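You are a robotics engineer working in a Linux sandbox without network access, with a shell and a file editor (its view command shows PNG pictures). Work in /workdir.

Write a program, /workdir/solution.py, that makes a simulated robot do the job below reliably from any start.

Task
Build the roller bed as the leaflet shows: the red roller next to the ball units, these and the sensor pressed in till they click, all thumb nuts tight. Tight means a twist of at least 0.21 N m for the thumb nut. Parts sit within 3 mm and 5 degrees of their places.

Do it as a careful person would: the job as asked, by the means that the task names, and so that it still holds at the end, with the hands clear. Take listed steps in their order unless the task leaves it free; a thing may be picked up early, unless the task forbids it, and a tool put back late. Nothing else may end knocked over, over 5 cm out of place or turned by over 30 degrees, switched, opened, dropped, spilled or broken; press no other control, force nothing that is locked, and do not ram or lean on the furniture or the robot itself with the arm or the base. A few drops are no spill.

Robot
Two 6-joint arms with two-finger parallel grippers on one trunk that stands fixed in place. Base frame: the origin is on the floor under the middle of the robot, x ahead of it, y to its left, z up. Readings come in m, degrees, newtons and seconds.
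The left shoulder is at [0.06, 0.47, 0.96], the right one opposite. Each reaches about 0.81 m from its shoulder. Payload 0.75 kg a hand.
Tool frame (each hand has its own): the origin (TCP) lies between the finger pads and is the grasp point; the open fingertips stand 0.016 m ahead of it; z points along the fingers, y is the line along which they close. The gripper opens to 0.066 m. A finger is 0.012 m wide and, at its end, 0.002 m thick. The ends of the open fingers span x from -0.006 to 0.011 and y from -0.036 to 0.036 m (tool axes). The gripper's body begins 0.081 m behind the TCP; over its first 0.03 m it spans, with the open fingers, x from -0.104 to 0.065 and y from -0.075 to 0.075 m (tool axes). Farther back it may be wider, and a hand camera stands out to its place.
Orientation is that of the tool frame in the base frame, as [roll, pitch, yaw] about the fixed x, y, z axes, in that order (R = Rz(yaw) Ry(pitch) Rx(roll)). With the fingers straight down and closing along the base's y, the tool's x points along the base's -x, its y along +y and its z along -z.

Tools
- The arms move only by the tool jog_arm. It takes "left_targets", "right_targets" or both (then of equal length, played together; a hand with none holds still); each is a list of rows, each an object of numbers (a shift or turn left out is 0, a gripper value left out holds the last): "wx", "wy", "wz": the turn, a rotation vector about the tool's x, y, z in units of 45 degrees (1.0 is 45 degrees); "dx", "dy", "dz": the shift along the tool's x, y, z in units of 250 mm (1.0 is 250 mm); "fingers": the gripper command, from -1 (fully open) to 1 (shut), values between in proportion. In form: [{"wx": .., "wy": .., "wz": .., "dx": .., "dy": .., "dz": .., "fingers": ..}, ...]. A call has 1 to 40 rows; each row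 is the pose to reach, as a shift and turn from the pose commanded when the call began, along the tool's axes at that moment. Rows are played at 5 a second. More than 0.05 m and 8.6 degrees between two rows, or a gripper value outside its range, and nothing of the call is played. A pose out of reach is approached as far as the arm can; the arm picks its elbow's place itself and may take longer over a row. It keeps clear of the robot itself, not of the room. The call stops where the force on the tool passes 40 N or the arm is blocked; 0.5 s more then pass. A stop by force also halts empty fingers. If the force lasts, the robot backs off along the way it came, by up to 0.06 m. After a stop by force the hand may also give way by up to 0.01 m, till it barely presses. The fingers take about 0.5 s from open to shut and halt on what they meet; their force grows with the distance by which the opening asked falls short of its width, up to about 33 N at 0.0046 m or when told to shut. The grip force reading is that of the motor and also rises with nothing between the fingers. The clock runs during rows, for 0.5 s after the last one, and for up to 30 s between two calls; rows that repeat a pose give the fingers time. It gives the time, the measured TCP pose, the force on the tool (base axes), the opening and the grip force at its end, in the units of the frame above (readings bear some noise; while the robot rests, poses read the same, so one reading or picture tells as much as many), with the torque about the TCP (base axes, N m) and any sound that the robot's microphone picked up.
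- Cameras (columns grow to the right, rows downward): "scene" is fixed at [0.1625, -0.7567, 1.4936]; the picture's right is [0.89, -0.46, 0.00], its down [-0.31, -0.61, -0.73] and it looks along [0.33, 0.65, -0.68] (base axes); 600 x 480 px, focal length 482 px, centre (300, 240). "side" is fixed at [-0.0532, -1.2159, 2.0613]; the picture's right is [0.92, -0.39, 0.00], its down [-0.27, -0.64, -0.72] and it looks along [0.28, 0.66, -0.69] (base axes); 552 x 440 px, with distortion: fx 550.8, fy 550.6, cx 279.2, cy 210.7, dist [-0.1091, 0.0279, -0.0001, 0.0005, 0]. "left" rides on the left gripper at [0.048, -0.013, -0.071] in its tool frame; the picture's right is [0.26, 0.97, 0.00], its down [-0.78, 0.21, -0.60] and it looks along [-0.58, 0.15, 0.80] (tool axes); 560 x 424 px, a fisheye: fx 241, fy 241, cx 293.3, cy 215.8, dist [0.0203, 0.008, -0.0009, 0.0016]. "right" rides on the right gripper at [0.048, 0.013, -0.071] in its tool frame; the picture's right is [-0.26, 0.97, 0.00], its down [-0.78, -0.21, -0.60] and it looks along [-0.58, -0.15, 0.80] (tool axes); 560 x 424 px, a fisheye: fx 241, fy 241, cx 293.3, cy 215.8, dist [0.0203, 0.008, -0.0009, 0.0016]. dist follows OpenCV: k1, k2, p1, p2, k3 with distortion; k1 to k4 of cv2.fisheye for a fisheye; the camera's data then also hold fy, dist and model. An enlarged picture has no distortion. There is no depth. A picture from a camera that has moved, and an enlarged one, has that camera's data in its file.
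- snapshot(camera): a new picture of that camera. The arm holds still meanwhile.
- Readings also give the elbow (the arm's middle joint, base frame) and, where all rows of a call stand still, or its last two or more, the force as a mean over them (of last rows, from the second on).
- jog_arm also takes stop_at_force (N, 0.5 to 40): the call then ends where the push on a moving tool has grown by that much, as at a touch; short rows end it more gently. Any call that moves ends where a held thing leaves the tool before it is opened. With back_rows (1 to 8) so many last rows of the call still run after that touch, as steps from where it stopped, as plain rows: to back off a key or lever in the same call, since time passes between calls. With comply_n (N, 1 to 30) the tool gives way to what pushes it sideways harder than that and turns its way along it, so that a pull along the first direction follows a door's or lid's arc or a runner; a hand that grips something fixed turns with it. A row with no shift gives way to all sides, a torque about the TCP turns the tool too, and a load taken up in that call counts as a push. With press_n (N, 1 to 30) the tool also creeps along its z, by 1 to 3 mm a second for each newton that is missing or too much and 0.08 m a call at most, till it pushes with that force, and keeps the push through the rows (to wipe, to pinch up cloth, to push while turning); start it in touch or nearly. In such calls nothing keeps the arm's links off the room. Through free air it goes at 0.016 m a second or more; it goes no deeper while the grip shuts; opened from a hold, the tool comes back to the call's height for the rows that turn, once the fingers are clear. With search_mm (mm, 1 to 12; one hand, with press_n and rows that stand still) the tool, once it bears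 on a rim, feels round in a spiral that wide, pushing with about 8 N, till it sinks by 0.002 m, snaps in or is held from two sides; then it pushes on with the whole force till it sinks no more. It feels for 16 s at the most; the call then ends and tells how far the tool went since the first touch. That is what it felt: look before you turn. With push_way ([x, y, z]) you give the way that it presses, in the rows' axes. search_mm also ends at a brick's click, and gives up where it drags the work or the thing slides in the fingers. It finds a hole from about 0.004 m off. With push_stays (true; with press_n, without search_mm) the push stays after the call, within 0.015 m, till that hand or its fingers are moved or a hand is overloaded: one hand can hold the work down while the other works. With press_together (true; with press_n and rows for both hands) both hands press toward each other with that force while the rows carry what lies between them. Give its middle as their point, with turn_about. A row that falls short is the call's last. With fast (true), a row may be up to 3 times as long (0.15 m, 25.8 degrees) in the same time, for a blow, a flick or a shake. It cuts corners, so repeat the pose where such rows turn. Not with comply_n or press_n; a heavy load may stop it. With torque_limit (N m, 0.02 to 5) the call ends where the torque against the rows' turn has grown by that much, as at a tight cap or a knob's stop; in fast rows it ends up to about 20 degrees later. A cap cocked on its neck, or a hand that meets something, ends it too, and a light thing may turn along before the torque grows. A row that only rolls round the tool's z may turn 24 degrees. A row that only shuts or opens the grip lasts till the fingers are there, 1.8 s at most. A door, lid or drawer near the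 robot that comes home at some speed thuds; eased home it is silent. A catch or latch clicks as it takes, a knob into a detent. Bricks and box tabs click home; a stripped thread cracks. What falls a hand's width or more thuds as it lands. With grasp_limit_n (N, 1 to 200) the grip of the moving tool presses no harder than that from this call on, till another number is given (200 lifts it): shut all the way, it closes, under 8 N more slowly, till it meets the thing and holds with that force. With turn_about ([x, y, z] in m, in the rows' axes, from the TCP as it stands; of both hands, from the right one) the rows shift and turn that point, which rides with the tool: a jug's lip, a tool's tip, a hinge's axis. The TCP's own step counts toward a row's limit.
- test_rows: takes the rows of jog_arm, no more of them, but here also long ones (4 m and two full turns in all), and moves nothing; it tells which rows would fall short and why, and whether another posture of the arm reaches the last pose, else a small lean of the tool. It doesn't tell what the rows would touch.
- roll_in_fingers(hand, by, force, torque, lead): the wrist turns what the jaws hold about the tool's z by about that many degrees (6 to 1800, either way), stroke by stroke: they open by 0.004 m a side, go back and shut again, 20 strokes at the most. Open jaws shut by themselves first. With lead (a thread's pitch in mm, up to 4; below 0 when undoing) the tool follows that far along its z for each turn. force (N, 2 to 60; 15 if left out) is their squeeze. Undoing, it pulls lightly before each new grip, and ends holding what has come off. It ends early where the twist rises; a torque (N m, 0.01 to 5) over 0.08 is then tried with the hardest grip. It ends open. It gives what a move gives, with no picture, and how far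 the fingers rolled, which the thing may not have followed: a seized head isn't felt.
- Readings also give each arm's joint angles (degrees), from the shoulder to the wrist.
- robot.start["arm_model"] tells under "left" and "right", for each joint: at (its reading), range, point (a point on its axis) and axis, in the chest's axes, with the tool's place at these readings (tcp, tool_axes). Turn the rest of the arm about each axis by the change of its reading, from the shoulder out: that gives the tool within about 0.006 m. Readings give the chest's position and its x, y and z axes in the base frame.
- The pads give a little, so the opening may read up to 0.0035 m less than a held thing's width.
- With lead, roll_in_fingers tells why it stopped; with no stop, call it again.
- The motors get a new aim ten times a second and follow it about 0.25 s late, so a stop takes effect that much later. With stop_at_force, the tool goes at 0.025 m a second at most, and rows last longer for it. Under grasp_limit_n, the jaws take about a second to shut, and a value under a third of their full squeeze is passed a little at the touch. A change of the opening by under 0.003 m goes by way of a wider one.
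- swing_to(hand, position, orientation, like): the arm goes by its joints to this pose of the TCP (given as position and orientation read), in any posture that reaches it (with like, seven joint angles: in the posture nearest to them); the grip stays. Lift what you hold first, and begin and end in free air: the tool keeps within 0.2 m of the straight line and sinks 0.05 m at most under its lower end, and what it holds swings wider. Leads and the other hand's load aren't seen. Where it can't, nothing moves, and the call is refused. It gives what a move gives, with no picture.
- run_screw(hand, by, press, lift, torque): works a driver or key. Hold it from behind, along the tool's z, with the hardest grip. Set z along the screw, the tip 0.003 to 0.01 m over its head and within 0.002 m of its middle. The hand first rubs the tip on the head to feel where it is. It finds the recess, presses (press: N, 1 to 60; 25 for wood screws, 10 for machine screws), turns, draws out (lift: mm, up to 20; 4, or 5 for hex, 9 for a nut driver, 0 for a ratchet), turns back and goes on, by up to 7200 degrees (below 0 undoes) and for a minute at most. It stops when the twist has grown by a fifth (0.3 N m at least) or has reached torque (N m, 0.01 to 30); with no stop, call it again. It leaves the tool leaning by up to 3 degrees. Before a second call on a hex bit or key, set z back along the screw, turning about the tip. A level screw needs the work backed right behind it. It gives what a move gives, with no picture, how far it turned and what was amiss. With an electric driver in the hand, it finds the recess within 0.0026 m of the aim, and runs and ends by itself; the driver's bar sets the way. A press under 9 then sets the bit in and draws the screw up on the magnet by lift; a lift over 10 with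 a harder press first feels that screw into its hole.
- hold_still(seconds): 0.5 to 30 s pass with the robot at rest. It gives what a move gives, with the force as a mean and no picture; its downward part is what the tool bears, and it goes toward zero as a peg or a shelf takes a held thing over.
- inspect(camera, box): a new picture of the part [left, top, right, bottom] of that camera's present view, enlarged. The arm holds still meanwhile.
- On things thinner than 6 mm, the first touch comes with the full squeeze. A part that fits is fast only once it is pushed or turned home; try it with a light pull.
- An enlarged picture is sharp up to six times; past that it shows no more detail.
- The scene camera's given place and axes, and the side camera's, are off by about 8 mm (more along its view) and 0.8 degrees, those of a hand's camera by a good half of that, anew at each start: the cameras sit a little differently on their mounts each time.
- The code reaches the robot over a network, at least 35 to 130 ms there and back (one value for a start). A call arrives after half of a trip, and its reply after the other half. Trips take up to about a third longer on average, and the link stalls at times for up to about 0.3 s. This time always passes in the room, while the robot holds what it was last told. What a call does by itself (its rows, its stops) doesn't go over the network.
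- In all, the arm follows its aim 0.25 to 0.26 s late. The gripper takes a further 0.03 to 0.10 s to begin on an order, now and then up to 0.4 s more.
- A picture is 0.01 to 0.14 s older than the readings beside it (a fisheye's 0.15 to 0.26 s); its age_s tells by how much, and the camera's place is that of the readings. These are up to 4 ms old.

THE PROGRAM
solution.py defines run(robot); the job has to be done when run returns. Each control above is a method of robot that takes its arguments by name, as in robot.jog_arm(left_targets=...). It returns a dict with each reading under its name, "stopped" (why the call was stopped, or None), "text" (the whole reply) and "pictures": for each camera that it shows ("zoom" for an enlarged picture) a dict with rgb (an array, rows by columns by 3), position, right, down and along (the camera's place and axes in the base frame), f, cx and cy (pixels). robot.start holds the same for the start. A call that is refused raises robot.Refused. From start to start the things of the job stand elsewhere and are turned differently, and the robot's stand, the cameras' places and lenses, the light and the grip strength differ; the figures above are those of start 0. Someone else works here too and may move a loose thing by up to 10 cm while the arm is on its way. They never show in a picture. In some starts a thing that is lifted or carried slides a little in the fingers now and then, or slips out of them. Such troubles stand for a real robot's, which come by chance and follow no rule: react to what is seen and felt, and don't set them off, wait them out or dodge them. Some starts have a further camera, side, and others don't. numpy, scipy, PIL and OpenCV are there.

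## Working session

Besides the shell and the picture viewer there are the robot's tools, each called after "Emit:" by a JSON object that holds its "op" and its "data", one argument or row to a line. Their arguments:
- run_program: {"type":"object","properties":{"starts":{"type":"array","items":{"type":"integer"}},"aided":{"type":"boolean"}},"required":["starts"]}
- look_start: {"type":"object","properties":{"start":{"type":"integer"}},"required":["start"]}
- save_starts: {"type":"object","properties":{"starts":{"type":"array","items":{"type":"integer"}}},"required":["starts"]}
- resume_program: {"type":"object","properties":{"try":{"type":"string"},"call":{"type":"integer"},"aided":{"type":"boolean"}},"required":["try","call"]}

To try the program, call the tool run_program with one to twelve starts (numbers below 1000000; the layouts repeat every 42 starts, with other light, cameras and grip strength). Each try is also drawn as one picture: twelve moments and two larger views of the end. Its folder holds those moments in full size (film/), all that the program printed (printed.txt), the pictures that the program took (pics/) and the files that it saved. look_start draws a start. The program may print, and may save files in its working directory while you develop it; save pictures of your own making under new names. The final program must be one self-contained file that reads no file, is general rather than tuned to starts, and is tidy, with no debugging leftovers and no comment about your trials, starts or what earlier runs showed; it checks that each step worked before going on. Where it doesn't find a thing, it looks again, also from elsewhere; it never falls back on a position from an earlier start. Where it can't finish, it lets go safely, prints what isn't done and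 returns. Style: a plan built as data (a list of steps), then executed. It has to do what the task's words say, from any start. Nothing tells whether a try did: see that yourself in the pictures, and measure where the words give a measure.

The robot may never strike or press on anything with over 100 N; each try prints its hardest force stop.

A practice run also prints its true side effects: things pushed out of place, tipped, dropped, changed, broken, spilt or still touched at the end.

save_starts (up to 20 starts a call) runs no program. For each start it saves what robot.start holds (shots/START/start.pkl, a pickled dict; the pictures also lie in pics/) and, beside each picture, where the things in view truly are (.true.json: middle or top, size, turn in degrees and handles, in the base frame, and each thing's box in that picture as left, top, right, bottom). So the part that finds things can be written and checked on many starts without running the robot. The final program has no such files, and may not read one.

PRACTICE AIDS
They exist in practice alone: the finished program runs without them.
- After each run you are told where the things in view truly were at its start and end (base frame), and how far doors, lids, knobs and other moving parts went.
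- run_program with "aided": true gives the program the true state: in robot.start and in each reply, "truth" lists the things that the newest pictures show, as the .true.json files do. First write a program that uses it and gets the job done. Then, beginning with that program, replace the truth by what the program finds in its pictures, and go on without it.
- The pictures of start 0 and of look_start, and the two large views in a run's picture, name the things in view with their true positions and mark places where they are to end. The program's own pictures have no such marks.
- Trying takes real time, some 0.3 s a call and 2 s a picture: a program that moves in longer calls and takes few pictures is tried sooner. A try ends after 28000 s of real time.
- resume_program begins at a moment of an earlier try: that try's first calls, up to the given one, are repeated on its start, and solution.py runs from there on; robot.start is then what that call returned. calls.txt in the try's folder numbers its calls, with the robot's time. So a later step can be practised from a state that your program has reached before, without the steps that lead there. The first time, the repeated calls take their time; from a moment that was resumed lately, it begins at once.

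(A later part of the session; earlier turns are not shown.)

```bash
cd /workdir && cat src/f_cell.py
```

```text
# ---------------------------------------------------------------- the work cell: what is where, and moving about in it

WRIST_REACH = 0.598
# Where along the frame (mm), from how far (m), and aside, slant and roll (degrees).
CALIBRATION_VIEWS = [(60, 0.3, 0, 20, 0), (120, 0.22, -50, 45, -20), (100, 0.22, 45, 45, 35), (120, 0.22, 0, 60, 0),
                     (120, 0.22, 0, 25, -60), (120, 0.24, -20, 30, -130), (100, 0.24, 0, 25, 60),
                     (120, 0.24, 20, 30, 130)]
DETOURS = [(0, 0), (0.04, 0), (0.09, 0), (0.06, 0.08), (0.16, 0.04), (0.12, 0.16), (0.25, 0.2)]   # up and back (m)


def leaning(azimuth, lean):
    """Fingers down, then leant so that they point along the azimuth; the jaws stay level."""
    return rot_z(azimuth) @ rot_y(-lean) @ DOWN


def pinch(point, turn):
    return pose(point - turn @ PAD, turn)


def within_reach(arm, T):
    """T, drawn toward the shoulder as far as the arm's length demands."""
    wrist = T[:3, 3] - T[:3, 2] * WRIST_TO_TCP - arm.shoulder
    return shifted(T, level(wrist) * min(0.0, np.sqrt(max(WRIST_REACH ** 2 - wrist[2] ** 2, 0)) - norm(wrist[:2])))


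def viewpoint(arm, point, distance, azimuth, slant, roll, above):
    """The tool pose that shows a point so far above the picture's middle, seen at a slant from the vertical."""
    sight = rot_z(azimuth) @ rot_y(-slant) @ -UP
    own = arm.mount[:3, :3] @ rot_x(above) @ UP
    turn = axes_from(sight, rot_z(azimuth)[:, 1]) @ rot_z(roll) @ axes_from(own, (0, 1.0, 0)).T
    return pose(point - sight * distance - turn @ arm.mount[:3, 3], turn)


def home(arm):
    return pose(arm.shoulder + (0.25, arm.side * 0.06, 0.06), DOWN)


class Cell:
    def __init__(self, robot):
        self.robot = robot
        self.left, self.right = self.arms = [Arm(robot, hand) for hand in HANDS]
        self.calibration = Calibration(self.arms)
        self.things = []
        self.held = {}

    @property
    def frame(self):
        return self.calibration.frame

    def on_frame(self, x, y, z):
        return apply(self.frame, np.array([x, y, z]) * MM)

    def other(self, arm):
        return self.right if arm is self.left else self.left

    def standing(self, but=()):
        """Everything that is not in a hand."""
        carried = [thing for thing, _ in self.held.values()]
        return [Thing(FRAME, self.frame)] + [t for t in self.things if t not in carried and t not in but]

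    def screens(self, thing=None):
        """What may hide a thing, or the frame, in a picture."""
        for arm, (carried, in_hand) in self.held.items():
            carried.pose = arm.tool @ in_hand
        if thing is None:
            return [(t.kind.shape, t.pose) for t in self.things
                    if t.kind.width and norm(t.middle - self.frame[:3, 3]) < 0.25]
        return [(t.kind.shape, t.pose) for t in self.things + [Thing(FRAME, self.frame)] if t is not thing
                and t.kind not in (LEAFLET, BACKDROP, DECK)
                and norm(t.middle - thing.middle) < t.kind.radius + thing.kind.radius + 0.04]

    def gaps(self, points, but=()):
        """The distances of points from the bench and what stands on it; 3 cm counts as plenty."""
        distances = np.minimum(points[:, 2] - BENCH, 0.03)
        low, high = points.min(0), points.max(0)
        for thing in self.standing(but):
            middle = thing.middle
            if norm(middle - np.clip(middle, low, high)) < thing.kind.radius + 0.03:
                distances = np.minimum(distances, thing.distance(points) - 0.004 * (thing.kind is LEAFLET))
        return distances

    def hand_room(self, T, opening):
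        points, berth = hand_points(round(opening / MM))
        return min(0.022, (self.gaps(apply(T, points)) - berth).min())

    def travel_room(self, arm, q, opening):
        T = arm.forward(q)
        room = self.hand_room(T, opening)
        if arm in self.held:
            thing, in_hand = self.held[arm]
            room = min(room, self.gaps(apply(T @ in_hand, thing.kind.skin)).min())
        return room

    def ways(self, arm, T):
        """Joint angles along ways to a pose: the direct one, then by way of ever higher and nearer places."""
        for rise, back in DETOURS:
            vias = [arm.solve(within_reach(arm, shifted(E, (-back * (E[0, 3] > 0.4), 0, rise * (E[2, 3] < 1.0)))))
                    for E in (arm.tool, T) if rise]
            corners = [arm.q] + [q for q in vias if q is not None] + [arm.joints_for(T)]
            path = []
            for a, b in zip(corners, corners[1:]):
                way = twist_between(arm.forward(a), arm.forward(b))
                n = 1 + int(max(norm(way[:3]) / 0.03, np.abs(b - a).max() / (7 * DEG)))
                path += [a + (b - a) * k / n for k in range(1, n + 1)]
            yield path

    def way_to(self, arm, T, opening):
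        """The first way to a pose that keeps well off everything, else the least cramped one that is still clear."""
        ends = np.array([arm.tool[:3, 3], T[:3, 3]])
        least = np.array([self.travel_room(arm, q, opening) for q in (arm.q, arm.joints_for(T))]) - 2 * MM
        cramped = []
        for path in self.ways(arm, T):
            rooms = np.array([self.travel_room(arm, q, opening) for q in path])
            from_ends = np.array([np.linalg.norm(arm.forward(q)[:3, 3] - ends, axis=1) for q in path])
            wanted, needed = (np.minimum(most, (least + slope * from_ends).min(1))
                              for most, slope in ((0.02, 0.2), (0.008, 0.025)))
            if np.all(rooms >= wanted):
                return path
            if np.all(rooms >= needed):
                cramped.append((np.maximum(wanted - rooms, 0).sum(), path))
        if not cramped:
            raise Trouble(f"the {arm.hand} hand finds no free way")
        dbg("cramped way", [round(way[0] / MM, 1) for way in cramped], least / MM)
        return min(cramped, key=lambda way: way[0])[1]

    def travel(self, arm, T, opening=None, alone=True):
        if alone:
            self.park(self.other(arm))
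        arm.anchor()
        path = self.way_to(arm, T, max(arm.opening, opening or 0))
        path.insert(-1, path[-1] + 0.3 * ((path[-2] if len(path) > 1 else arm.q) - path[-1]))
        arm.drift *= 0.5
        move({arm: arm.along(path, opening, rest=2)})
        if norm(arm.miss(T)) > 0.012 or np.abs(arm.q - path[-1]).max() > 20 * DEG:
            arm.anchored = False
            raise Trouble(f"the {arm.hand} arm did not get to where it was sent")

    def park(self, arm):
        if norm(arm.miss(home(arm))) > 0.03:
            self.travel(arm, home(arm), alone=False)

    def nearer_arm(self, point):
        return self.left if point[1] > 0 else self.right

    def arm_at_hand(self, point):
        return min(self.arms, key=lambda arm: norm(arm.tool[:3, 3] - point) + norm(arm.shoulder - point))

    def face(self, arm, point, distance, aside=0, slant=15, roll=0, above=14):
        """Brings a hand's camera before a point, as near as can be to the view asked for (in degrees)."""
        changes = [(a, s, d) for a in (0, -25, 25, -50, 50) for s in (0, 10, -10, 20, 30, 40) for d in (0, 0.05, 0.12)]
        for a, s, d in sorted(changes, key=lambda c: abs(c[0]) / 20 + abs(c[1]) / 10 + c[2] / 0.04):
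            T = viewpoint(arm, point, distance + d, heading(point - arm.shoulder) + (aside + a) * DEG,
                          (slant + s) * DEG, roll * DEG, above * DEG)
            if (arm.strain(T[None])[0] < 1.5 and self.hand_room(T, FULL_OPENING) > 0.02
                    and self.hand_room(shifted(T, -0.04 * UP), FULL_OPENING) > 0.015):
                return self.travel(arm, T, FULL_OPENING)
        raise Trouble(f"the {arm.hand} camera cannot be brought before a place")

    def calibrate(self):
        """Finds the frame, and learns from pictures of it where the hands and their cameras truly are."""
        for arm in self.arms:
            arm.swing(arm.aim(arm.joints_for(home(arm))))
        set_fingers(self.arms, FULL_OPENING)
        for arm in self.arms:
            view = arm.look()
            view.usable[:] = 1
            self.calibration.sight_fingers(arm, view)
        pictures = [(self.right, self.find_frame(self.right))]
        self.things = [Thing(LEAFLET, pose(self.frame[:3, 3] + (0.09, y, 0))) for y in (-0.2, 0.2)]
        for arm in (self.right, self.left):
            for x, distance, aside, slant, roll in CALIBRATION_VIEWS:
                with contextlib.suppress(Trouble):
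                    self.face(arm, self.on_frame(-arm.side * x, -15, 30), distance, -arm.side * aside, slant,
                              -arm.side * roll, 18)
                    pictures.append((arm, self.sight_frame(arm)))
        self.calibration.review(pictures)
        self.things += [Thing(BACKDROP, pose(self.frame[:3, 3])), Thing(DECK, np.eye(4))]
        for arm in self.arms:
            dbg("calibrated", arm.hand, arm.offsets / DEG, self.frame[:3, 3] * 1000, np.round(self.calibration.misfits))
            if sum(sighting[0] is arm for sighting in self.calibration.sightings) < 5:
                raise Trouble(f"the {arm.hand} camera does not show the frame well enough")

    def find_frame(self, arm):
        for x, y, aside in ((0.52, -0.02, -12), (0.5, -0.15, 10), (0.5, 0.1, -20), (0.42, -0.02, 20)):
            guess = np.array([x, y, BENCH])
            self.face(arm, guess, 0.44, aside, 25, 0, 20)
            view = arm.look()
            poses = [pose(guess, rot_z(a * DEG)) for a in range(-106, -73, 4)]
            fits = [fit_edges([view], FRAME.shape, T, [0.02, 0.02, 0.015, 0.05, 0.05, 0.05], (8, 6, 5, 4, 3, 2))
                    for T in search_edges(view, FRAME.shape, poses, grid(0.16, 0.2, 0.008))[:4]]
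            fit = max(fits, key=lambda fit: fit.score)
            dbg("first", fit.score, fit.count, fit.pose[:3, 3] * 1000)
            if fit.score > 0.55 and fit.count > 500:
                self.calibration.begin(fit.pose)
                self.calibration.add(arm, view, fit)
                return view
        raise Trouble("the frame is not to be seen")

    def sight_frame(self, arm, at=None, radius=0.05):
        view = arm.look(at, radius)
        self.calibration.sight_frame(arm, view, self.screens())
        keep(view, "frame", items=[("FRAME", self.frame)])
        return view
```

```bash
cd /workdir && cat dev.py && ls runs | tail -70 | tr '\n' ' ' && grep -il "short" runs/*/log.txt | head -20
```

```text
import pickle,time,os
np.set_printoptions(precision=2,suppress=True,linewidth=200)
_LOG=open('log.txt','w');_NOW=[0,0]
def dbg(*a):
    print('[%d %.0f %.0f]'%(_NOW[0],_NOW[1],time.process_time()),*a,file=_LOG,flush=True)
class Spy:
    def __init__(s,robot):
        s._r=robot;s.start=dict(robot.start);s.Refused=robot.Refused;s.truth=list(robot.start.get('truth') or [])
        s.start['pictures']=dict(s.start.get('pictures') or {})
        for h in HANDS:
            if h not in s.start['pictures']: s.start['pictures'].update(s.snapshot(camera=h)['pictures'])
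    def __getattr__(s,name):
        f=getattr(s._r,name)
        def call(**k):
            _NOW[0]+=1;r=f(**k);_NOW[1]=r.get('time',_NOW[1])
            if r.get('truth'): s.truth=r['truth']
            if r.get('stopped'): dbg('STOPPED',name,r['stopped'])
            for l in r['text'].split('\n'):
                if 'sound' in l or 'heard' in l: dbg('SOUND',l)
            return r
        return call
_VIEWS=[0]
def keep(view,tag,**extra):
    os.makedirs('v',exist_ok=True);_VIEWS[0]+=1
    d={k:v for k,v in view.__dict__.items() if not k.startswith('_') and k not in('rgb','usable')}
    d.update(extra,jpg=cv2.imencode('.jpg',view.rgb,[cv2.IMWRITE_JPEG_QUALITY,97,cv2.IMWRITE_JPEG_SAMPLING_FACTOR,cv2.IMWRITE_JPEG_SAMPLING_FACTOR_444])[1],mask=cv2.imencode('.png',view.usable)[1],call=_NOW[0])
    pickle.dump(d,open('v/%03d_%s.pkl'%(_VIEWS[0],tag),'wb'))
020_start267 020_start268 020_start270 021_start222 021_start263 021_start266 021_start267 022_start266 023_start20 023_start21 023_start22 023_start23 023_start24 023_start25 023_start26 023_start27 023_start28 023_start29 025_start111 025_start63 025_start69 026_start69 027_start69 028_start336 028_start337 028_start338 028_start339 028_start341 028_start346 028_start347 028_start351 028_start352 028_start354 028_start362 028_start363 029_start23 030_start23 031_start23 032_start30 032_start31 032_start32 032_start33 032_start34 032_start35 032_start36 032_start37 032_start38 032_start39 032_start40 032_start41 034_start27 034_start35 034_start37 034_start39 035_start25 035_start35 035_start37 035_start39 036_start153 036_start42 036_start47 036_start52 036_start53 036_start57 036_start60 036_start73 036_start76 036_start77 036_start78 036_start80 runs/025_start111/log.txt
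runs/025_start69/log.txt
runs/028_start362/log.txt
runs/028_start363/log.txt
runs/034_start27/log.txt
runs/035_start37/log.txt
runs/035_start39/log.txt
```

```bash
cd /workdir && wc -l mock.py && sed -n 1,200p mock.py
```

```text
64 mock.py
"""kinematic stand-in for the robot, to catch plain coding errors before a real try"""
import pickle,sys,os,numpy as np,json,glob
from scipy.spatial.transform import Rotation
def make(ns,s):
    class R:
        class Refused(Exception): pass
        def __init__(r):
            r.start=pickle.load(open(f'/workdir/shots/{s%42}/start.pkl','rb'));r.t=0;r.n=0;r.pics=0
            th={}
            for f in glob.glob(f'/workdir/shots/{s%42}/pics/*.true.json'):
                for t in json.load(open(f))['things']: th[(t['name'],tuple(t['centre']))]=t
            r.start['truth']=list(th.values());r.a={h:ns['Arm'](r,h) for h in('left','right')}
        def reply(r):
            d=dict(stopped=None,text='',time=r.t);r.n+=1
            for h,a in r.a.items():
                q=a.solve(a.command)
                if q is None: print('MOCK: command out of reach',h);q=a.read
                else: q=q+ns['SAG']*a.weight_torques(q)
                a.read=q;T=a.forward(q)
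                d.update({h+'_position':T[:3,3].tolist(),h+'_orientation':Rotation.from_matrix(T[:3,:3]).as_euler('xyz',degrees=True).tolist(),h+'_joint angles':np.insert(np.degrees(q)*a.signs,2,0).tolist(),h+'_opening':a.opening,h+'_wrist_force':[0,0,0],h+'_torque':[0,0,0],h+'_grasp_force':0})
            return d
        def jog_arm(r,**k):
            for h,a in r.a.items():
                rows=k.get(h+'_targets')
                if not rows: continue
                M=np.array([[0]*6]+[[w[x] for x in('dx','dy','dz','wx','wy','wz')] for w in rows])*np.repeat([.25,np.pi/4],3);D=np.diff(M,axis=0);f=3 if k.get('fast') else 1
                assert len(rows)<=40 and np.linalg.norm(D[:,:3],axis=1).max()<=.05*f and np.linalg.norm(D[:,3:],axis=1).max()<=np.radians(8.6*f)
                a.command=a.command@ns['nudged'](np.eye(4),M[-1]);n=len(rows)
                for w in rows:
                    if 'fingers' in w: a.opening=max(ns['WIDTH'][0],(1-w['fingers'])/2*.066)
            r.t+=.6+.2*n;d=r.reply()
            if ns.get('SNAP'): d['text']='a snap'
            if 'torque_limit' in k:
                r.strokes=getattr(r,'strokes',0)+1
                if r.strokes%6>2 or k['torque_limit']>.2: d['stopped']='the torque rose'
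            return d
        def swing_to(r,hand,position,orientation,like=None):
            r.a[hand].command=ns['pose'](position,Rotation.from_euler('xyz',orientation,degrees=True).as_matrix());r.t+=2;return r.reply()
        def hold_still(r,seconds): r.t+=seconds;return r.reply()
        def roll_in_fingers(r,**k): return r.reply()
        def snapshot(r,camera): r.pics+=1;return dict(stopped=None,text='',pictures={camera:r.start['pictures'][camera]})
        def inspect(r,camera,box): r.pics+=1;return dict(stopped=None,text='',pictures={'zoom':r.start['pictures'][camera]})
    return R()
def space(s,file=os.environ.get('SOL','/workdir/tmp/devsol.py')):
    d=f'/workdir/tmp/mock_start{s}';os.makedirs(d,exist_ok=True);os.chdir(d)
    ns={'__name__':'sol'};exec(compile(open(file).read(),file,'exec'),ns)
    W=pickle.load(open('/workdir/exp/worlds/%s.pkl'%(s%42 if s<42000 else 's%d'%s),'rb'));F=W['frame'];F=ns['pose']((*F[:2,3],.74),ns['rot_z'](ns['heading'](F[:,0])))
    ns['fit_edges']=lambda views,shape,guess,*a,**k: ns['Fit'](F if shape is ns['FRAME'].shape else guess,np.eye(6)*1e6,0.8,600)
    ns['keep']=lambda *a,**k:None;ns['search_edges']=lambda v,sh,poses,*a,**k:list(poses);ns['MOCK_FRAME']=F
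    ns['WIDTH']=[0.02];ns['likeness']=lambda *a:1.0;ns['shown']=lambda *a:1.0;L=ns['Lookout'];Fi=ns['Fitter'];ns['Spy'].__getattr__
    def match(view,kind,poses,*a):
        f=ns['Fit'](poses[0],np.eye(6)*1e6,0.8,600);f.edges=f.colours=f.credit=.8;return f
    ns['match']=match
    def survey(c,near=None):
        if len(c.things)<6: c.things=[t for t in c.things if t.kind in(ns['BACKDROP'],ns['DECK'])]+[ns['Thing'](ns[k],T) for k,T in W['things']]
    L.survey=survey;L.seek=lambda c,t:None;L.find_leaflet=lambda c:None;old=Fi.close_look
    def close_look(c,arm,thing,*a): ns['WIDTH'][0]=thing.kind.width;return old(c,arm,thing,*a)
    Fi.close_look=close_look;op=Fi.press
    def press(c,*a): ns['SNAP']=1;op(c,*a);ns['SNAP']=0
    Fi.press=press;L.recognise=lambda c,thing,sight,view,reach:match(view,thing.kind,[thing.pose])
    return ns
if __name__=='__main__':
    for s in map(int,sys.argv[1:]):
        ns=space(s);r=make(ns,s);ns['run'](r);print(s,'ok time %.0f calls %d pics %d'%(r.t,r.n,r.pics))
```

```bash
cd /workdir && awk '/STEP put on the far/,/STEP put on the near/' runs/034_start27/log.txt | cut -c1-230 | head -120; cat runs/034_start27/printed.txt
```

```text
lay in the red roller: stopped in row 3 (right hand): the force on the tool passed its limit at 40 N (the readings are from after the stop); the commanded pose is now the measured one
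lay in the red roller: stopped in row 4 (right hand): the force on the tool passed its limit at 41 N (the readings are from after the stop); the commanded pose is now the measured one
lay in the red roller: stopped in row 3 (right hand): the force on the tool passed its limit at 40 N (the readings are from after the stop); the commanded pose is now the measured one
lay in the red roller: stopped in row 3 (right hand): the force on the tool passed its limit at 40 N (the readings are from after the stop); the commanded pose is now the measured one
lay in the red roller: stopped in row 4 (right hand): the force on the tool passed its limit at 40 N (the readings are from after the stop); the commanded pose is now the measured one
lay in the red roller: stopped in row 6 (right hand): the force on the tool passed its limit at 40 N (the readings are from after the stop); the commanded pose is now the measured one
lay in the red roller: stopped in row 3 (right hand): the force on the tool passed its limit at 40 N (the readings are from after the stop); the commanded pose is now the measured one
lay in the red roller: stopped in row 3 (right hand): the force on the tool passed its limit at 40 N (the readings are from after the stop); the commanded pose is now the measured one
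lay in the red roller: stopped in row 3 (right hand): the force on the tool passed its limit at 40 N (the readings are from after the stop); the commanded pose is now the measured one
lay in the red roller: stopped in row 6 (right hand): the force on the tool passed its limit at 40 N (the readings are from after the stop); the commanded pose is now the measured one
Not done: lay in the red roller
```

View /workdir/runs/036_start153/film.png

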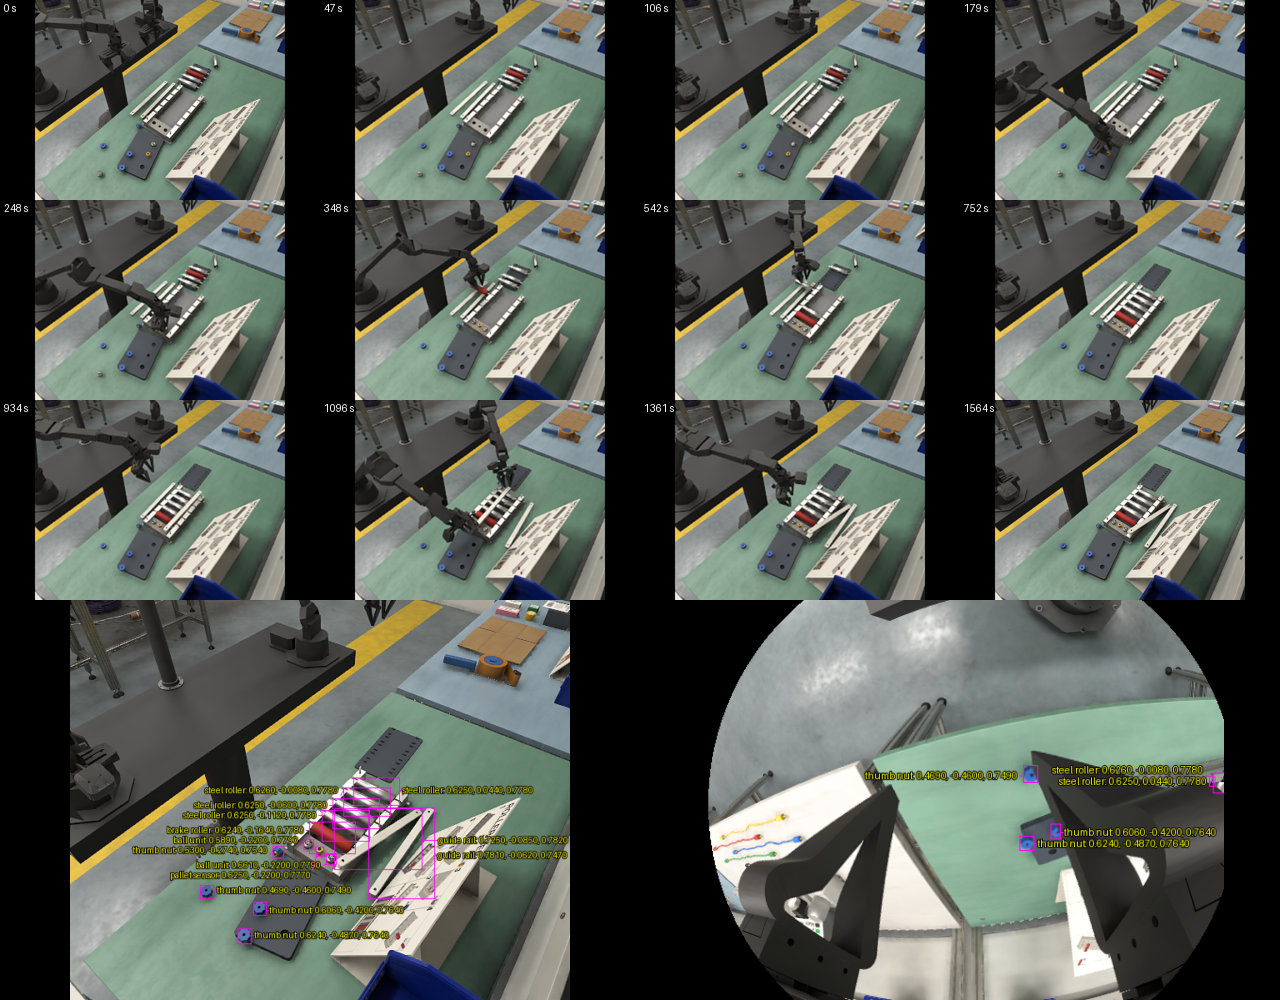

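```bash
cd /workdir && for r in 028_start363 027_start69; do echo == $r; cat runs/$r/printed.txt; awk '/STEP put on the far/,/STEP put on the near/' runs/$r/log.txt | cut -c1-200 | head -90; done
```

```text
== 028_start363
tighten the far left thumb nut: the nut does not come tight
tighten the far left thumb nut: the nut does not come tight
tighten the far left thumb nut: the nut does not come tight
tighten the far left thumb nut: the nut does not come tight
tighten the far left thumb nut: the nut does not come tight
The roller bed is built.
[363 749 152] STEP put on the far guide rail
[366 759 153] study guide rail 1.00 1.00 1.00 [ 0.75  1.51 -0.18] [-0.01 -0.    1.  ]
[367 759 153] sight right doubt 1.5 score 0.66 n 771 [2.]
[367 759 153] rail grip left False inf
[367 759 153] rail grip right {'x': 155, 'l': 45, 'f': 180, 's': 25, 'c': 0, 'h': 0} 9.9
[367 759 154] rail grip left False inf
[367 759 154] rail grip right {'x': 155, 'l': 40, 'f': 180, 's': 15, 'c': 0, 'h': 0} 6.2
[367 759 155] rail grip left {'x': 155, 'l': 45, 'f': 180, 's': 20, 'c': 0, 'h': 0} 9.2
[367 759 155] rail grip right {'x': 155, 'l': 35, 'f': 180, 's': 8, 'c': 0, 'h': 0} 3.5
[367 759 155] rail grip left {'x': 155, 'l': 45, 'f': 180, 's': 8, 'c': 0, 'h': 0} 5.4
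[367 759 155] rail grip right {'x': 155, 'l': 20, 'f': 0, 's': 0, 'c': 0, 'h': 0} 2.1
[367 759 158] rail grip left {'x': 155, 'l': 40, 'f': 180, 's': 0, 'c': 0, 'h': 0} 3.9
[367 759 158] rail grip right {'x': 125, 'l': 10, 'f': 0, 's': 0, 'c': 0, 'h': 0} 1.4
[367 759 158] stopovers [  inf   inf 12.72  7.57  5.29] [ 0.   51.63 68.18 68.75 79.23] -0.01
[367 759 162] rail grip left {'x': 155, 'l': 45, 'f': 180, 's': 8, 'c': 0, 'h': 0} 5.4
[367 759 163] rail grip right {'x': 155, 'l': 20, 'f': 0, 's': 0, 'c': 0, 'h': 0} 2.1
[370 779 163] close left guide rail 0.98 n 102 [-0.84 -1.91 -1.86  0.16 -0.28 -0.36]
[371 779 163] close right guide rail 0.96 n 178 [-0.01 -3.65 -0.    0.06 -1.58 -0.39]
[375 786 163] at grip [-0.2   0.07  0.56] [0.4  0.54 0.6 ]
[376 787 163] shut [20.7, 19.599999999999998]
[379 791 163] in hand left guide rail 0.94 n 91 [ 6.48 -0.72  0.5   0.43  0.08  2.4 ]
[380 791 163] in hand right guide rail 0.88 n 106 [ 0.01  0.72 -1.96 -0.23 -0.08 -0.07]
[388 814 164] study guide rail 1.00 1.00 1.00 [-2.02  0.25 -1.57] [-0.01  0.01  1.  ]
[389 814 164] sight right doubt 1.5 score 0.66 n 928 [1.]
[389 814 164] rail grip left False inf
[389 814 164] rail grip right {'x': 156, 'l': 5, 'f': 0, 's': 0, 'c': 30, 'h': 0} 5.9
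[389 814 165] rail grip left {'x': 156, 'l': 25, 'f': 0, 's': 0, 'c': 35, 'h': 0} 7.5
[389 814 165] rail grip right {'x': 155, 'l': 40, 'f': 180, 's': 15, 'c': 0, 'h': 0} 5.5
[389 814 166] rail grip left {'x': 156, 'l': 15, 'f': 0, 's': 0, 'c': 35, 'h': 0} 5.6
[389 814 166] rail grip right {'x': 155, 'l': 30, 'f': 180, 's': 8, 'c': 0, 'h': 0} 2.9
[389 814 166] rail grip left {'x': 155, 'l': 45, 'f': 180, 's': 15, 'c': 0, 'h': 0} 5.0
[389 814 167] rail grip right {'x': 155, 'l': 25, 'f': 0, 's': 0, 'c': 0, 'h': 0} 1.8
[389 814 169] rail grip left {'x': 155, 'l': 50, 'f': 180, 's': 8, 'c': 0, 'h': 0} 4.7
[389 814 169] rail grip right {'x': 155, 'l': 20, 'f': 0, 's': 0, 'c': 0, 'h': 0} 1.9
[389 814 169] stopovers [  inf 13.04  8.49  6.76  6.65] [ 0.   51.62 68.17 68.73 79.21] 0.048
[389 814 169] rail grip left {'x': 156, 'l': 25, 'f': 0, 's': 0, 'c': 35, 'h': 0} 7.5
[389 814 169] rail grip right {'x': 155, 'l': 40, 'f': 180, 's': 15, 'c': 0, 'h': 0} 5.5
[392 831 169] close left guide rail 0.99 n 188 [-0.04 -0.26 -2.72 -0.   -0.03  0.31]
[393 831 169] close right guide rail 0.98 n 135 [ 1.36 -1.29 -0.29  0.25 -1.17  0.38]
[398 840 169] at grip [ 0.4   0.34 -0.62] [-0.75 -0.33 -0.59]
[399 842 169] shut [23.7, 22.2]
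[402 845 170] in hand left guide rail 0.96 n 177 [ 0.    0.68  2.13 -0.4  -0.14 -0.34]
[403 845 170] in hand right guide rail 0.95 n 116 [ 8.4   2.16  1.7   0.77 -0.5  -2.82]
[411 869 170] study guide rail 0.93 1.00 1.00 [-1.41 -0.24 -5.28] [-0.  0.  1.]
[412 869 170] sight right doubt 1.5 score 0.64 n 811 [21.]
[412 869 170] rail grip left {'x': 156, 'l': 25, 'f': 180, 's': 0, 'c': 43, 'h': 0} 72.7
[412 869 171] rail grip right {'x': 155, 'l': 45, 'f': 180, 's': 25, 'c': 0, 'h': 2.6} 20.5
[412 869 172] rail grip left {'x': 156, 'l': 25, 'f': 180, 's': 0, 'c': 40, 'h': 0} 39.9
[412 869 173] rail grip right {'x': 155, 'l': 30, 'f': 180, 's': 25, 'c': 0, 'h': 0} 9.6
[412 869 173] rail grip left {'x': 156, 'l': 20, 'f': 0, 's': 0, 'c': 43, 'h': 0} 40.7
[412 869 174] rail grip right {'x': 155, 'l': 30, 'f': 180, 's': 25, 'c': 0, 'h': 0} 9.1
[412 869 175] rail grip left {'x': 156, 'l': 15, 'f': 180, 's': 0, 'c': 43, 'h': 0} 71.7
[412 869 175] rail grip right {'x': 155, 'l': 30, 'f': 180, 's': 25, 'c': 0, 'h': 0} 9.1
[412 869 177] rail grip left {'x': 156, 'l': 40, 'f': 0, 's': 0, 'c': 40, 'h': 0} 111.7
[412 869 178] rail grip right {'x': 155, 'l': 30, 'f': 180, 's': 25, 'c': 0, 'h': 0} 9.8
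[412 869 178] stopovers [ 93.24  49.51  49.75  80.79 121.52] [ 0.   51.65 68.21 68.77 79.26] 0.07200000000000001
[412 869 178] rail grip left {'x': 156, 'l': 25, 'f': 180, 's': 0, 'c': 43, 'h': 0} 72.7
[412 869 179] rail grip right {'x': 155, 'l': 45, 'f': 180, 's': 25, 'c': 0, 'h': 2.6} 20.5
[415 890 179] close left guide rail 0.99 n 104 [-4.92  0.41  5.48  1.03 -0.1   1.01]
[416 890 179] close right guide rail 0.96 n 104 [-6.2  -1.03  7.55 -0.67  0.47  0.26]
[420 897 179] at grip [ 0.56  0.39 -0.26] [0.23 0.36 0.31]
[421 898 179] shut [23.3, 24.099999999999998]
[424 902 179] in hand left guide rail 1.00 n 102 [-1.37  0.3   3.1  -0.01 -0.13  0.17]
[425 902 180] in hand right guide rail 0.99 n 99 [ 5.5   1.22  2.3  -0.55  0.26 -1.65]
[429 907 180] sight left doubt 1.6 score 0.72 n 118 [21.]
[430 907 180] in hand left guide rail 1.00 n 105 [-1.48 -0.02 -0.51 -0.09  0.   -0.76]
[431 907 180] sight right doubt 1.6 score 0.71 n 275 [6.]
[432 907 180] in hand right guide rail 0.98 n 110 [-1.57  0.41  0.63  0.26  0.06  0.65]
[446 928 180] hover [-1.02 -0.54  0.08] [-0.42  0.33 -0.42] []
[447 930 180] lowered [ -1.74  -0.01 -26.22] [ -0.66   1.61 -18.66] [-7.7  5.4  2.7] [ 4.6 -0.3 -1.6]
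[448 932 180] pushed [ -1.66   0.08 -26.26] [ -0.54   1.86 -17.68] [ 7.3 -2.4  7.3] [-6.1  0.3 -0.3]
[450 934 180] sight left doubt 1.6 score 0.86 n 50 [6.]
[451 934 180] in hand left guide rail 0.99 n 107 [-0.36  0.13 -3.11  0.91  0.5  -0.31]
[454 938 180] hover [0.06 0.15 0.61] []
[456 948 180] rubbed [  0.92  -1.   -17.62] [ -0.54   1.86 -17.68] [-3.5  1.6 -2.8] [-6.1  0.3 -0.3]
[457 949 180] lowered [ -0.75   0.38 -18.52] [ -1.54   3.57 -16.25] [11.7 -5.3 -2.4] [11.8  0.9 -2.4]
[460 954 180] hover [-0.54 -1.   -0.93] [-1.34  2.48 -0.97] []
[461 956 180] lowered [-0.21  0.36 -9.14] [-1.53  3.68 -7.26] [ 1.4 -0.1 -1.4] [-0.8 -1.8 -1.4]
[462 958 180] down [-0.9   0.48 -8.14] [-1.39  3.77 -1.52] [0.4 0.8 6.3] [-9.3 -1.4  1.7]
[467 975 181] sight right doubt 1.5 score 0.70 n 633 [3.]
[468 975 181] seated? guide rail 0.90 [0.55 1.36 0.24] 0.6
[468 975 181] STEP put on the near guide rail
== 027_start69
The roller bed is built.
[81 1029 32] STEP put on the far guide rail
[83 1056 33] study guide rail 0.95 1.00 1.00 [-0.75 -1.37  0.01] [-0.01  0.    1.  ]
[84 1056 33] sight right doubt 1.6 score 0.63 n 766 [4.]
[84 1056 33] rail grip left False inf
[84 1056 33] rail grip right {'x': 155, 'l': 45, 'f': 180, 's': 25, 'c': 0, 'h': 0} 9.9
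[84 1056 34] rail grip left False inf
[84 1056 34] rail grip right {'x': 155, 'l': 40, 'f': 180, 's': 15, 'c': 0, 'h': 0} 6.2
[84 1056 35] rail grip left {'x': 155, 'l': 45, 'f': 180, 's': 20, 'c': 0, 'h': 0} 9.1
[84 1056 35] rail grip right {'x': 155, 'l': 35, 'f': 180, 's': 8, 'c': 0, 'h': 0} 3.5
[84 1056 36] rail grip left {'x': 155, 'l': 45, 'f': 180, 's': 8, 'c': 0, 'h': 0} 5.3
[84 1056 36] rail grip right {'x': 155, 'l': 20, 'f': 0, 's': 0, 'c': 0, 'h': 0} 2.2
[84 1056 39] rail grip left {'x': 155, 'l': 40, 'f': 180, 's': 0, 'c': 0, 'h': 0} 3.8
[84 1056 39] rail grip right {'x': 125, 'l': 10, 'f': 0, 's': 0, 'c': 0, 'h': 0} 1.4
[84 1056 39] stopovers [  inf   inf 12.59  7.48  5.21] [ 0.   55.06 71.5  72.08 82.48] -0.01
[84 1056 42] rail grip left {'x': 155, 'l': 45, 'f': 180, 's': 8, 'c': 0, 'h': 0} 5.3
[84 1056 42] rail grip right {'x': 155, 'l': 20, 'f': 0, 's': 0, 'c': 0, 'h': 0} 2.2
[87 1075 42] close left guide rail 0.99 n 137 [ 1.01  0.55 -0.82  0.1  -0.29  0.  ]
[88 1075 43] close right guide rail 1.00 n 168 [ 0.88  0.12  0.37  0.42 -0.13 -0.06]
[90 1079 43] at grip [ 0.19 -0.49  0.82] [0.35 0.33 0.87]
[91 1081 43] shut [20.299999999999997, 19.4]
[94 1084 43] in hand left guide rail 0.95 n 131 [ 5.64 -0.36 -0.4   0.36  0.63  2.34]
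[95 1084 43] in hand right guide rail 0.97 n 209 [-0.83  0.01  0.37  0.63  0.24  0.21]
[103 1107 44] study guide rail 1.00 1.00 1.00 [-2.15  0.08  1.02] [-0.01 -0.01  1.  ]
[104 1107 44] sight right doubt 1.6 score 0.69 n 942 [1.]
[104 1107 44] rail grip left False inf
[104 1107 44] rail grip right {'x': 156, 'l': 5, 'f': 0, 's': 0, 'c': 30, 'h': 0} 5.9
[104 1107 45] rail grip left {'x': 156, 'l': 25, 'f': 0, 's': 0, 'c': 35, 'h': 0} 7.6
[104 1107 45] rail grip right {'x': 155, 'l': 40, 'f': 180, 's': 15, 'c': 0, 'h': 0} 5.5
[104 1107 46] rail grip left {'x': 156, 'l': 15, 'f': 0, 's': 0, 'c': 35, 'h': 0} 5.7
[104 1107 46] rail grip right {'x': 155, 'l': 30, 'f': 180, 's': 8, 'c': 0, 'h': 0} 2.9
[104 1107 46] rail grip left {'x': 155, 'l': 50, 'f': 180, 's': 8, 'c': 0, 'h': 0} 4.7
[104 1107 47] rail grip right {'x': 155, 'l': 20, 'f': 0, 's': 0, 'c': 0, 'h': 0} 1.8
[104 1107 49] rail grip left {'x': 155, 'l': 45, 'f': 180, 's': 8, 'c': 0, 'h': 0} 4.1
[104 1107 49] rail grip right {'x': 125, 'l': 25, 'f': 0, 's': 0, 'c': 0, 'h': 0} 1.9
[104 1107 49] stopovers [  inf 13.13  8.62  6.48  6.03] [ 0.   55.09 71.55 72.13 82.55] 0.048
[104 1107 49] rail grip left {'x': 156, 'l': 25, 'f': 0, 's': 0, 'c': 35, 'h': 0} 7.6
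[104 1107 49] rail grip right {'x': 155, 'l': 40, 'f': 180, 's': 15, 'c': 0, 'h': 0} 5.5
[107 1124 49] close left guide rail 1.00 n 190 [ 1.42  0.22 -3.84 -0.03 -0.22 -0.12]
[108 1124 50] close right guide rail 0.99 n 101 [ 1.51 -0.05 -1.22  0.33  0.03  0.02]
[110 1129 50] at grip [ 0.65 -0.35 -0.07] [0.58 0.67 0.18]
[111 1130 50] shut [23.599999999999998, 21.9]
[114 1134 50] in hand left guide rail 0.92 n 183 [-0.36 -0.07  2.23 -0.43 -0.2  -0.2 ]
[115 1134 50] in hand right guide rail 0.90 n 89 [ 8.39  0.21  2.18  0.79  0.04 -3.24]
[123 1157 51] study guide rail 1.00 1.00 1.00 [-1.27  2.93 -2.71] [-0.01 -0.01  1.  ]
[124 1157 51] sight right doubt 1.6 score 0.60 n 857 [1.]
[124 1157 51] rail grip left {'x': 156, 'l': 25, 'f': 180, 's': 0, 'c': 43, 'h': 0} 41.6
[124 1157 53] rail grip right {'x': 155, 'l': 50, 'f': 180, 's': 20, 'c': 0, 'h': 2.6} 48.8
[124 1157 54] rail grip left {'x': 156, 'l': 20, 'f': 180, 's': 0, 'c': 40, 'h': 0} 8.6
[124 1157 56] rail grip right {'x': 155, 'l': 45, 'f': 180, 's': 15, 'c': 0, 'h': 0} 38.1
[124 1157 57] rail grip left {'x': 156, 'l': 20, 'f': 0, 's': 0, 'c': 40, 'h': 0} 8.5
[124 1157 59] rail grip right {'x': 155, 'l': 45, 'f': 180, 's': 15, 'c': 0, 'h': 0} 37.3
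[124 1157 60] rail grip left {'x': 156, 'l': 15, 'f': 0, 's': 0, 'c': 43, 'h': 0} 9.6
[124 1157 62] rail grip right {'x': 155, 'l': 45, 'f': 180, 's': 15, 'c': 0, 'h': 0} 37.3
[124 1157 64] rail grip left {'x': 156, 'l': 40, 'f': 180, 's': 0, 'c': 40, 'h': 0} 46.7
[124 1157 66] rail grip right {'x': 155, 'l': 45, 'f': 180, 's': 15, 'c': 0, 'h': 0} 37.6
[124 1157 66] stopovers [90.44 46.64 45.74 46.87 84.31] [ 0.   55.09 71.56 72.14 82.56] 0.07200000000000001
[124 1157 66] rail grip left {'x': 156, 'l': 25, 'f': 180, 's': 0, 'c': 43, 'h': 0} 41.6
[124 1157 68] rail grip right {'x': 155, 'l': 50, 'f': 180, 's': 20, 'c': 0, 'h': 2.6} 48.8
[127 1186 68] close left guide rail 1.00 n 105 [-2.73 -2.31  5.88  0.97 -0.34  0.79]
[128 1186 68] close right guide rail 0.98 n 100 [-5.25 -2.5   7.49 -0.53  0.08  0.05]
[133 1195 68] at grip [-0.27  0.21 -0.48] [-0.46  0.17  0.4 ]
[134 1196 68] shut [23.2, 22.2]
[137 1200 68] in hand left guide rail 1.00 n 106 [-1.9   2.25  2.06  0.44  0.09 -0.53]
[138 1200 68] in hand right guide rail 0.97 n 97 [ 9.66  2.73  3.47  0.75  0.19 -3.35]
[142 1205 68] sight left doubt 1.7 score 0.56 n 112 [1.]
[143 1205 69] in hand left guide rail 0.99 n 108 [-1.91  0.   -1.18  0.1   0.46 -0.95]
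[144 1205 69] sight right doubt 1.8 score 0.65 n 369 [0.]
[145 1205 69] in hand right guide rail 0.95 n 106 [-5.38  0.86 -0.61 -0.17  0.01  2.06]
[159 1225 69] hover [ 0.07 -0.65 -0.73] [0.45 0.34 1.32] ['[-0. 72. 82.] y-90 t4']
[160 1228 69] lowered [ -0.61  -0.51 -24.6 ] [ -0.57   0.38 -16.9 ] [ 1.6 -0.6 -1.3] [10.8  1.7 -0.6]
[161 1229 69] pushed [  0.79  -0.16 -20.83] [ -0.37   1.25 -15.99] [-0.8  1.2 -1.5] [-9.8  0.7  0.3]
[164 1234 69] hover [ 0.18  0.35 -2.75] [-0.79  1.43 -0.61] ['[ 1. 73. 71.] y-90 t5']
[165 1236 69] lowered [ -0.3    0.24 -12.52] [-1.03  1.5  -5.52] [-11.2   6.1   1.6] [ 7.8  0.8 -1. ]
[166 1238 69] pushed [ 0.05  0.24 -8.56] [-1.09  1.76 -3.6 ] [-2.8  1.5  2.4] [ 9.1  1.6 -0.2]
[167 1240 69] down [-0.56  0.48 -8.19] [-1.43  1.74 -1.02] [-8.8  6.7  8.3] [-2.3  0.2  2.5]
[172 1256 69] sight right doubt 1.5 score 0.67 n 657 [2.]
[173 1256 70] seated? guide rail 0.97 [-0.28 -1.57  2.68] 0.9
[175 1259 70] sight right doubt 1.6 score 0.65 n 645 [1.]
[176 1259 70] seated? guide rail 0.96 [ 0.89 -1.3   1.94] 0.6
[176 1259 70] STEP put on the near guide rail
```

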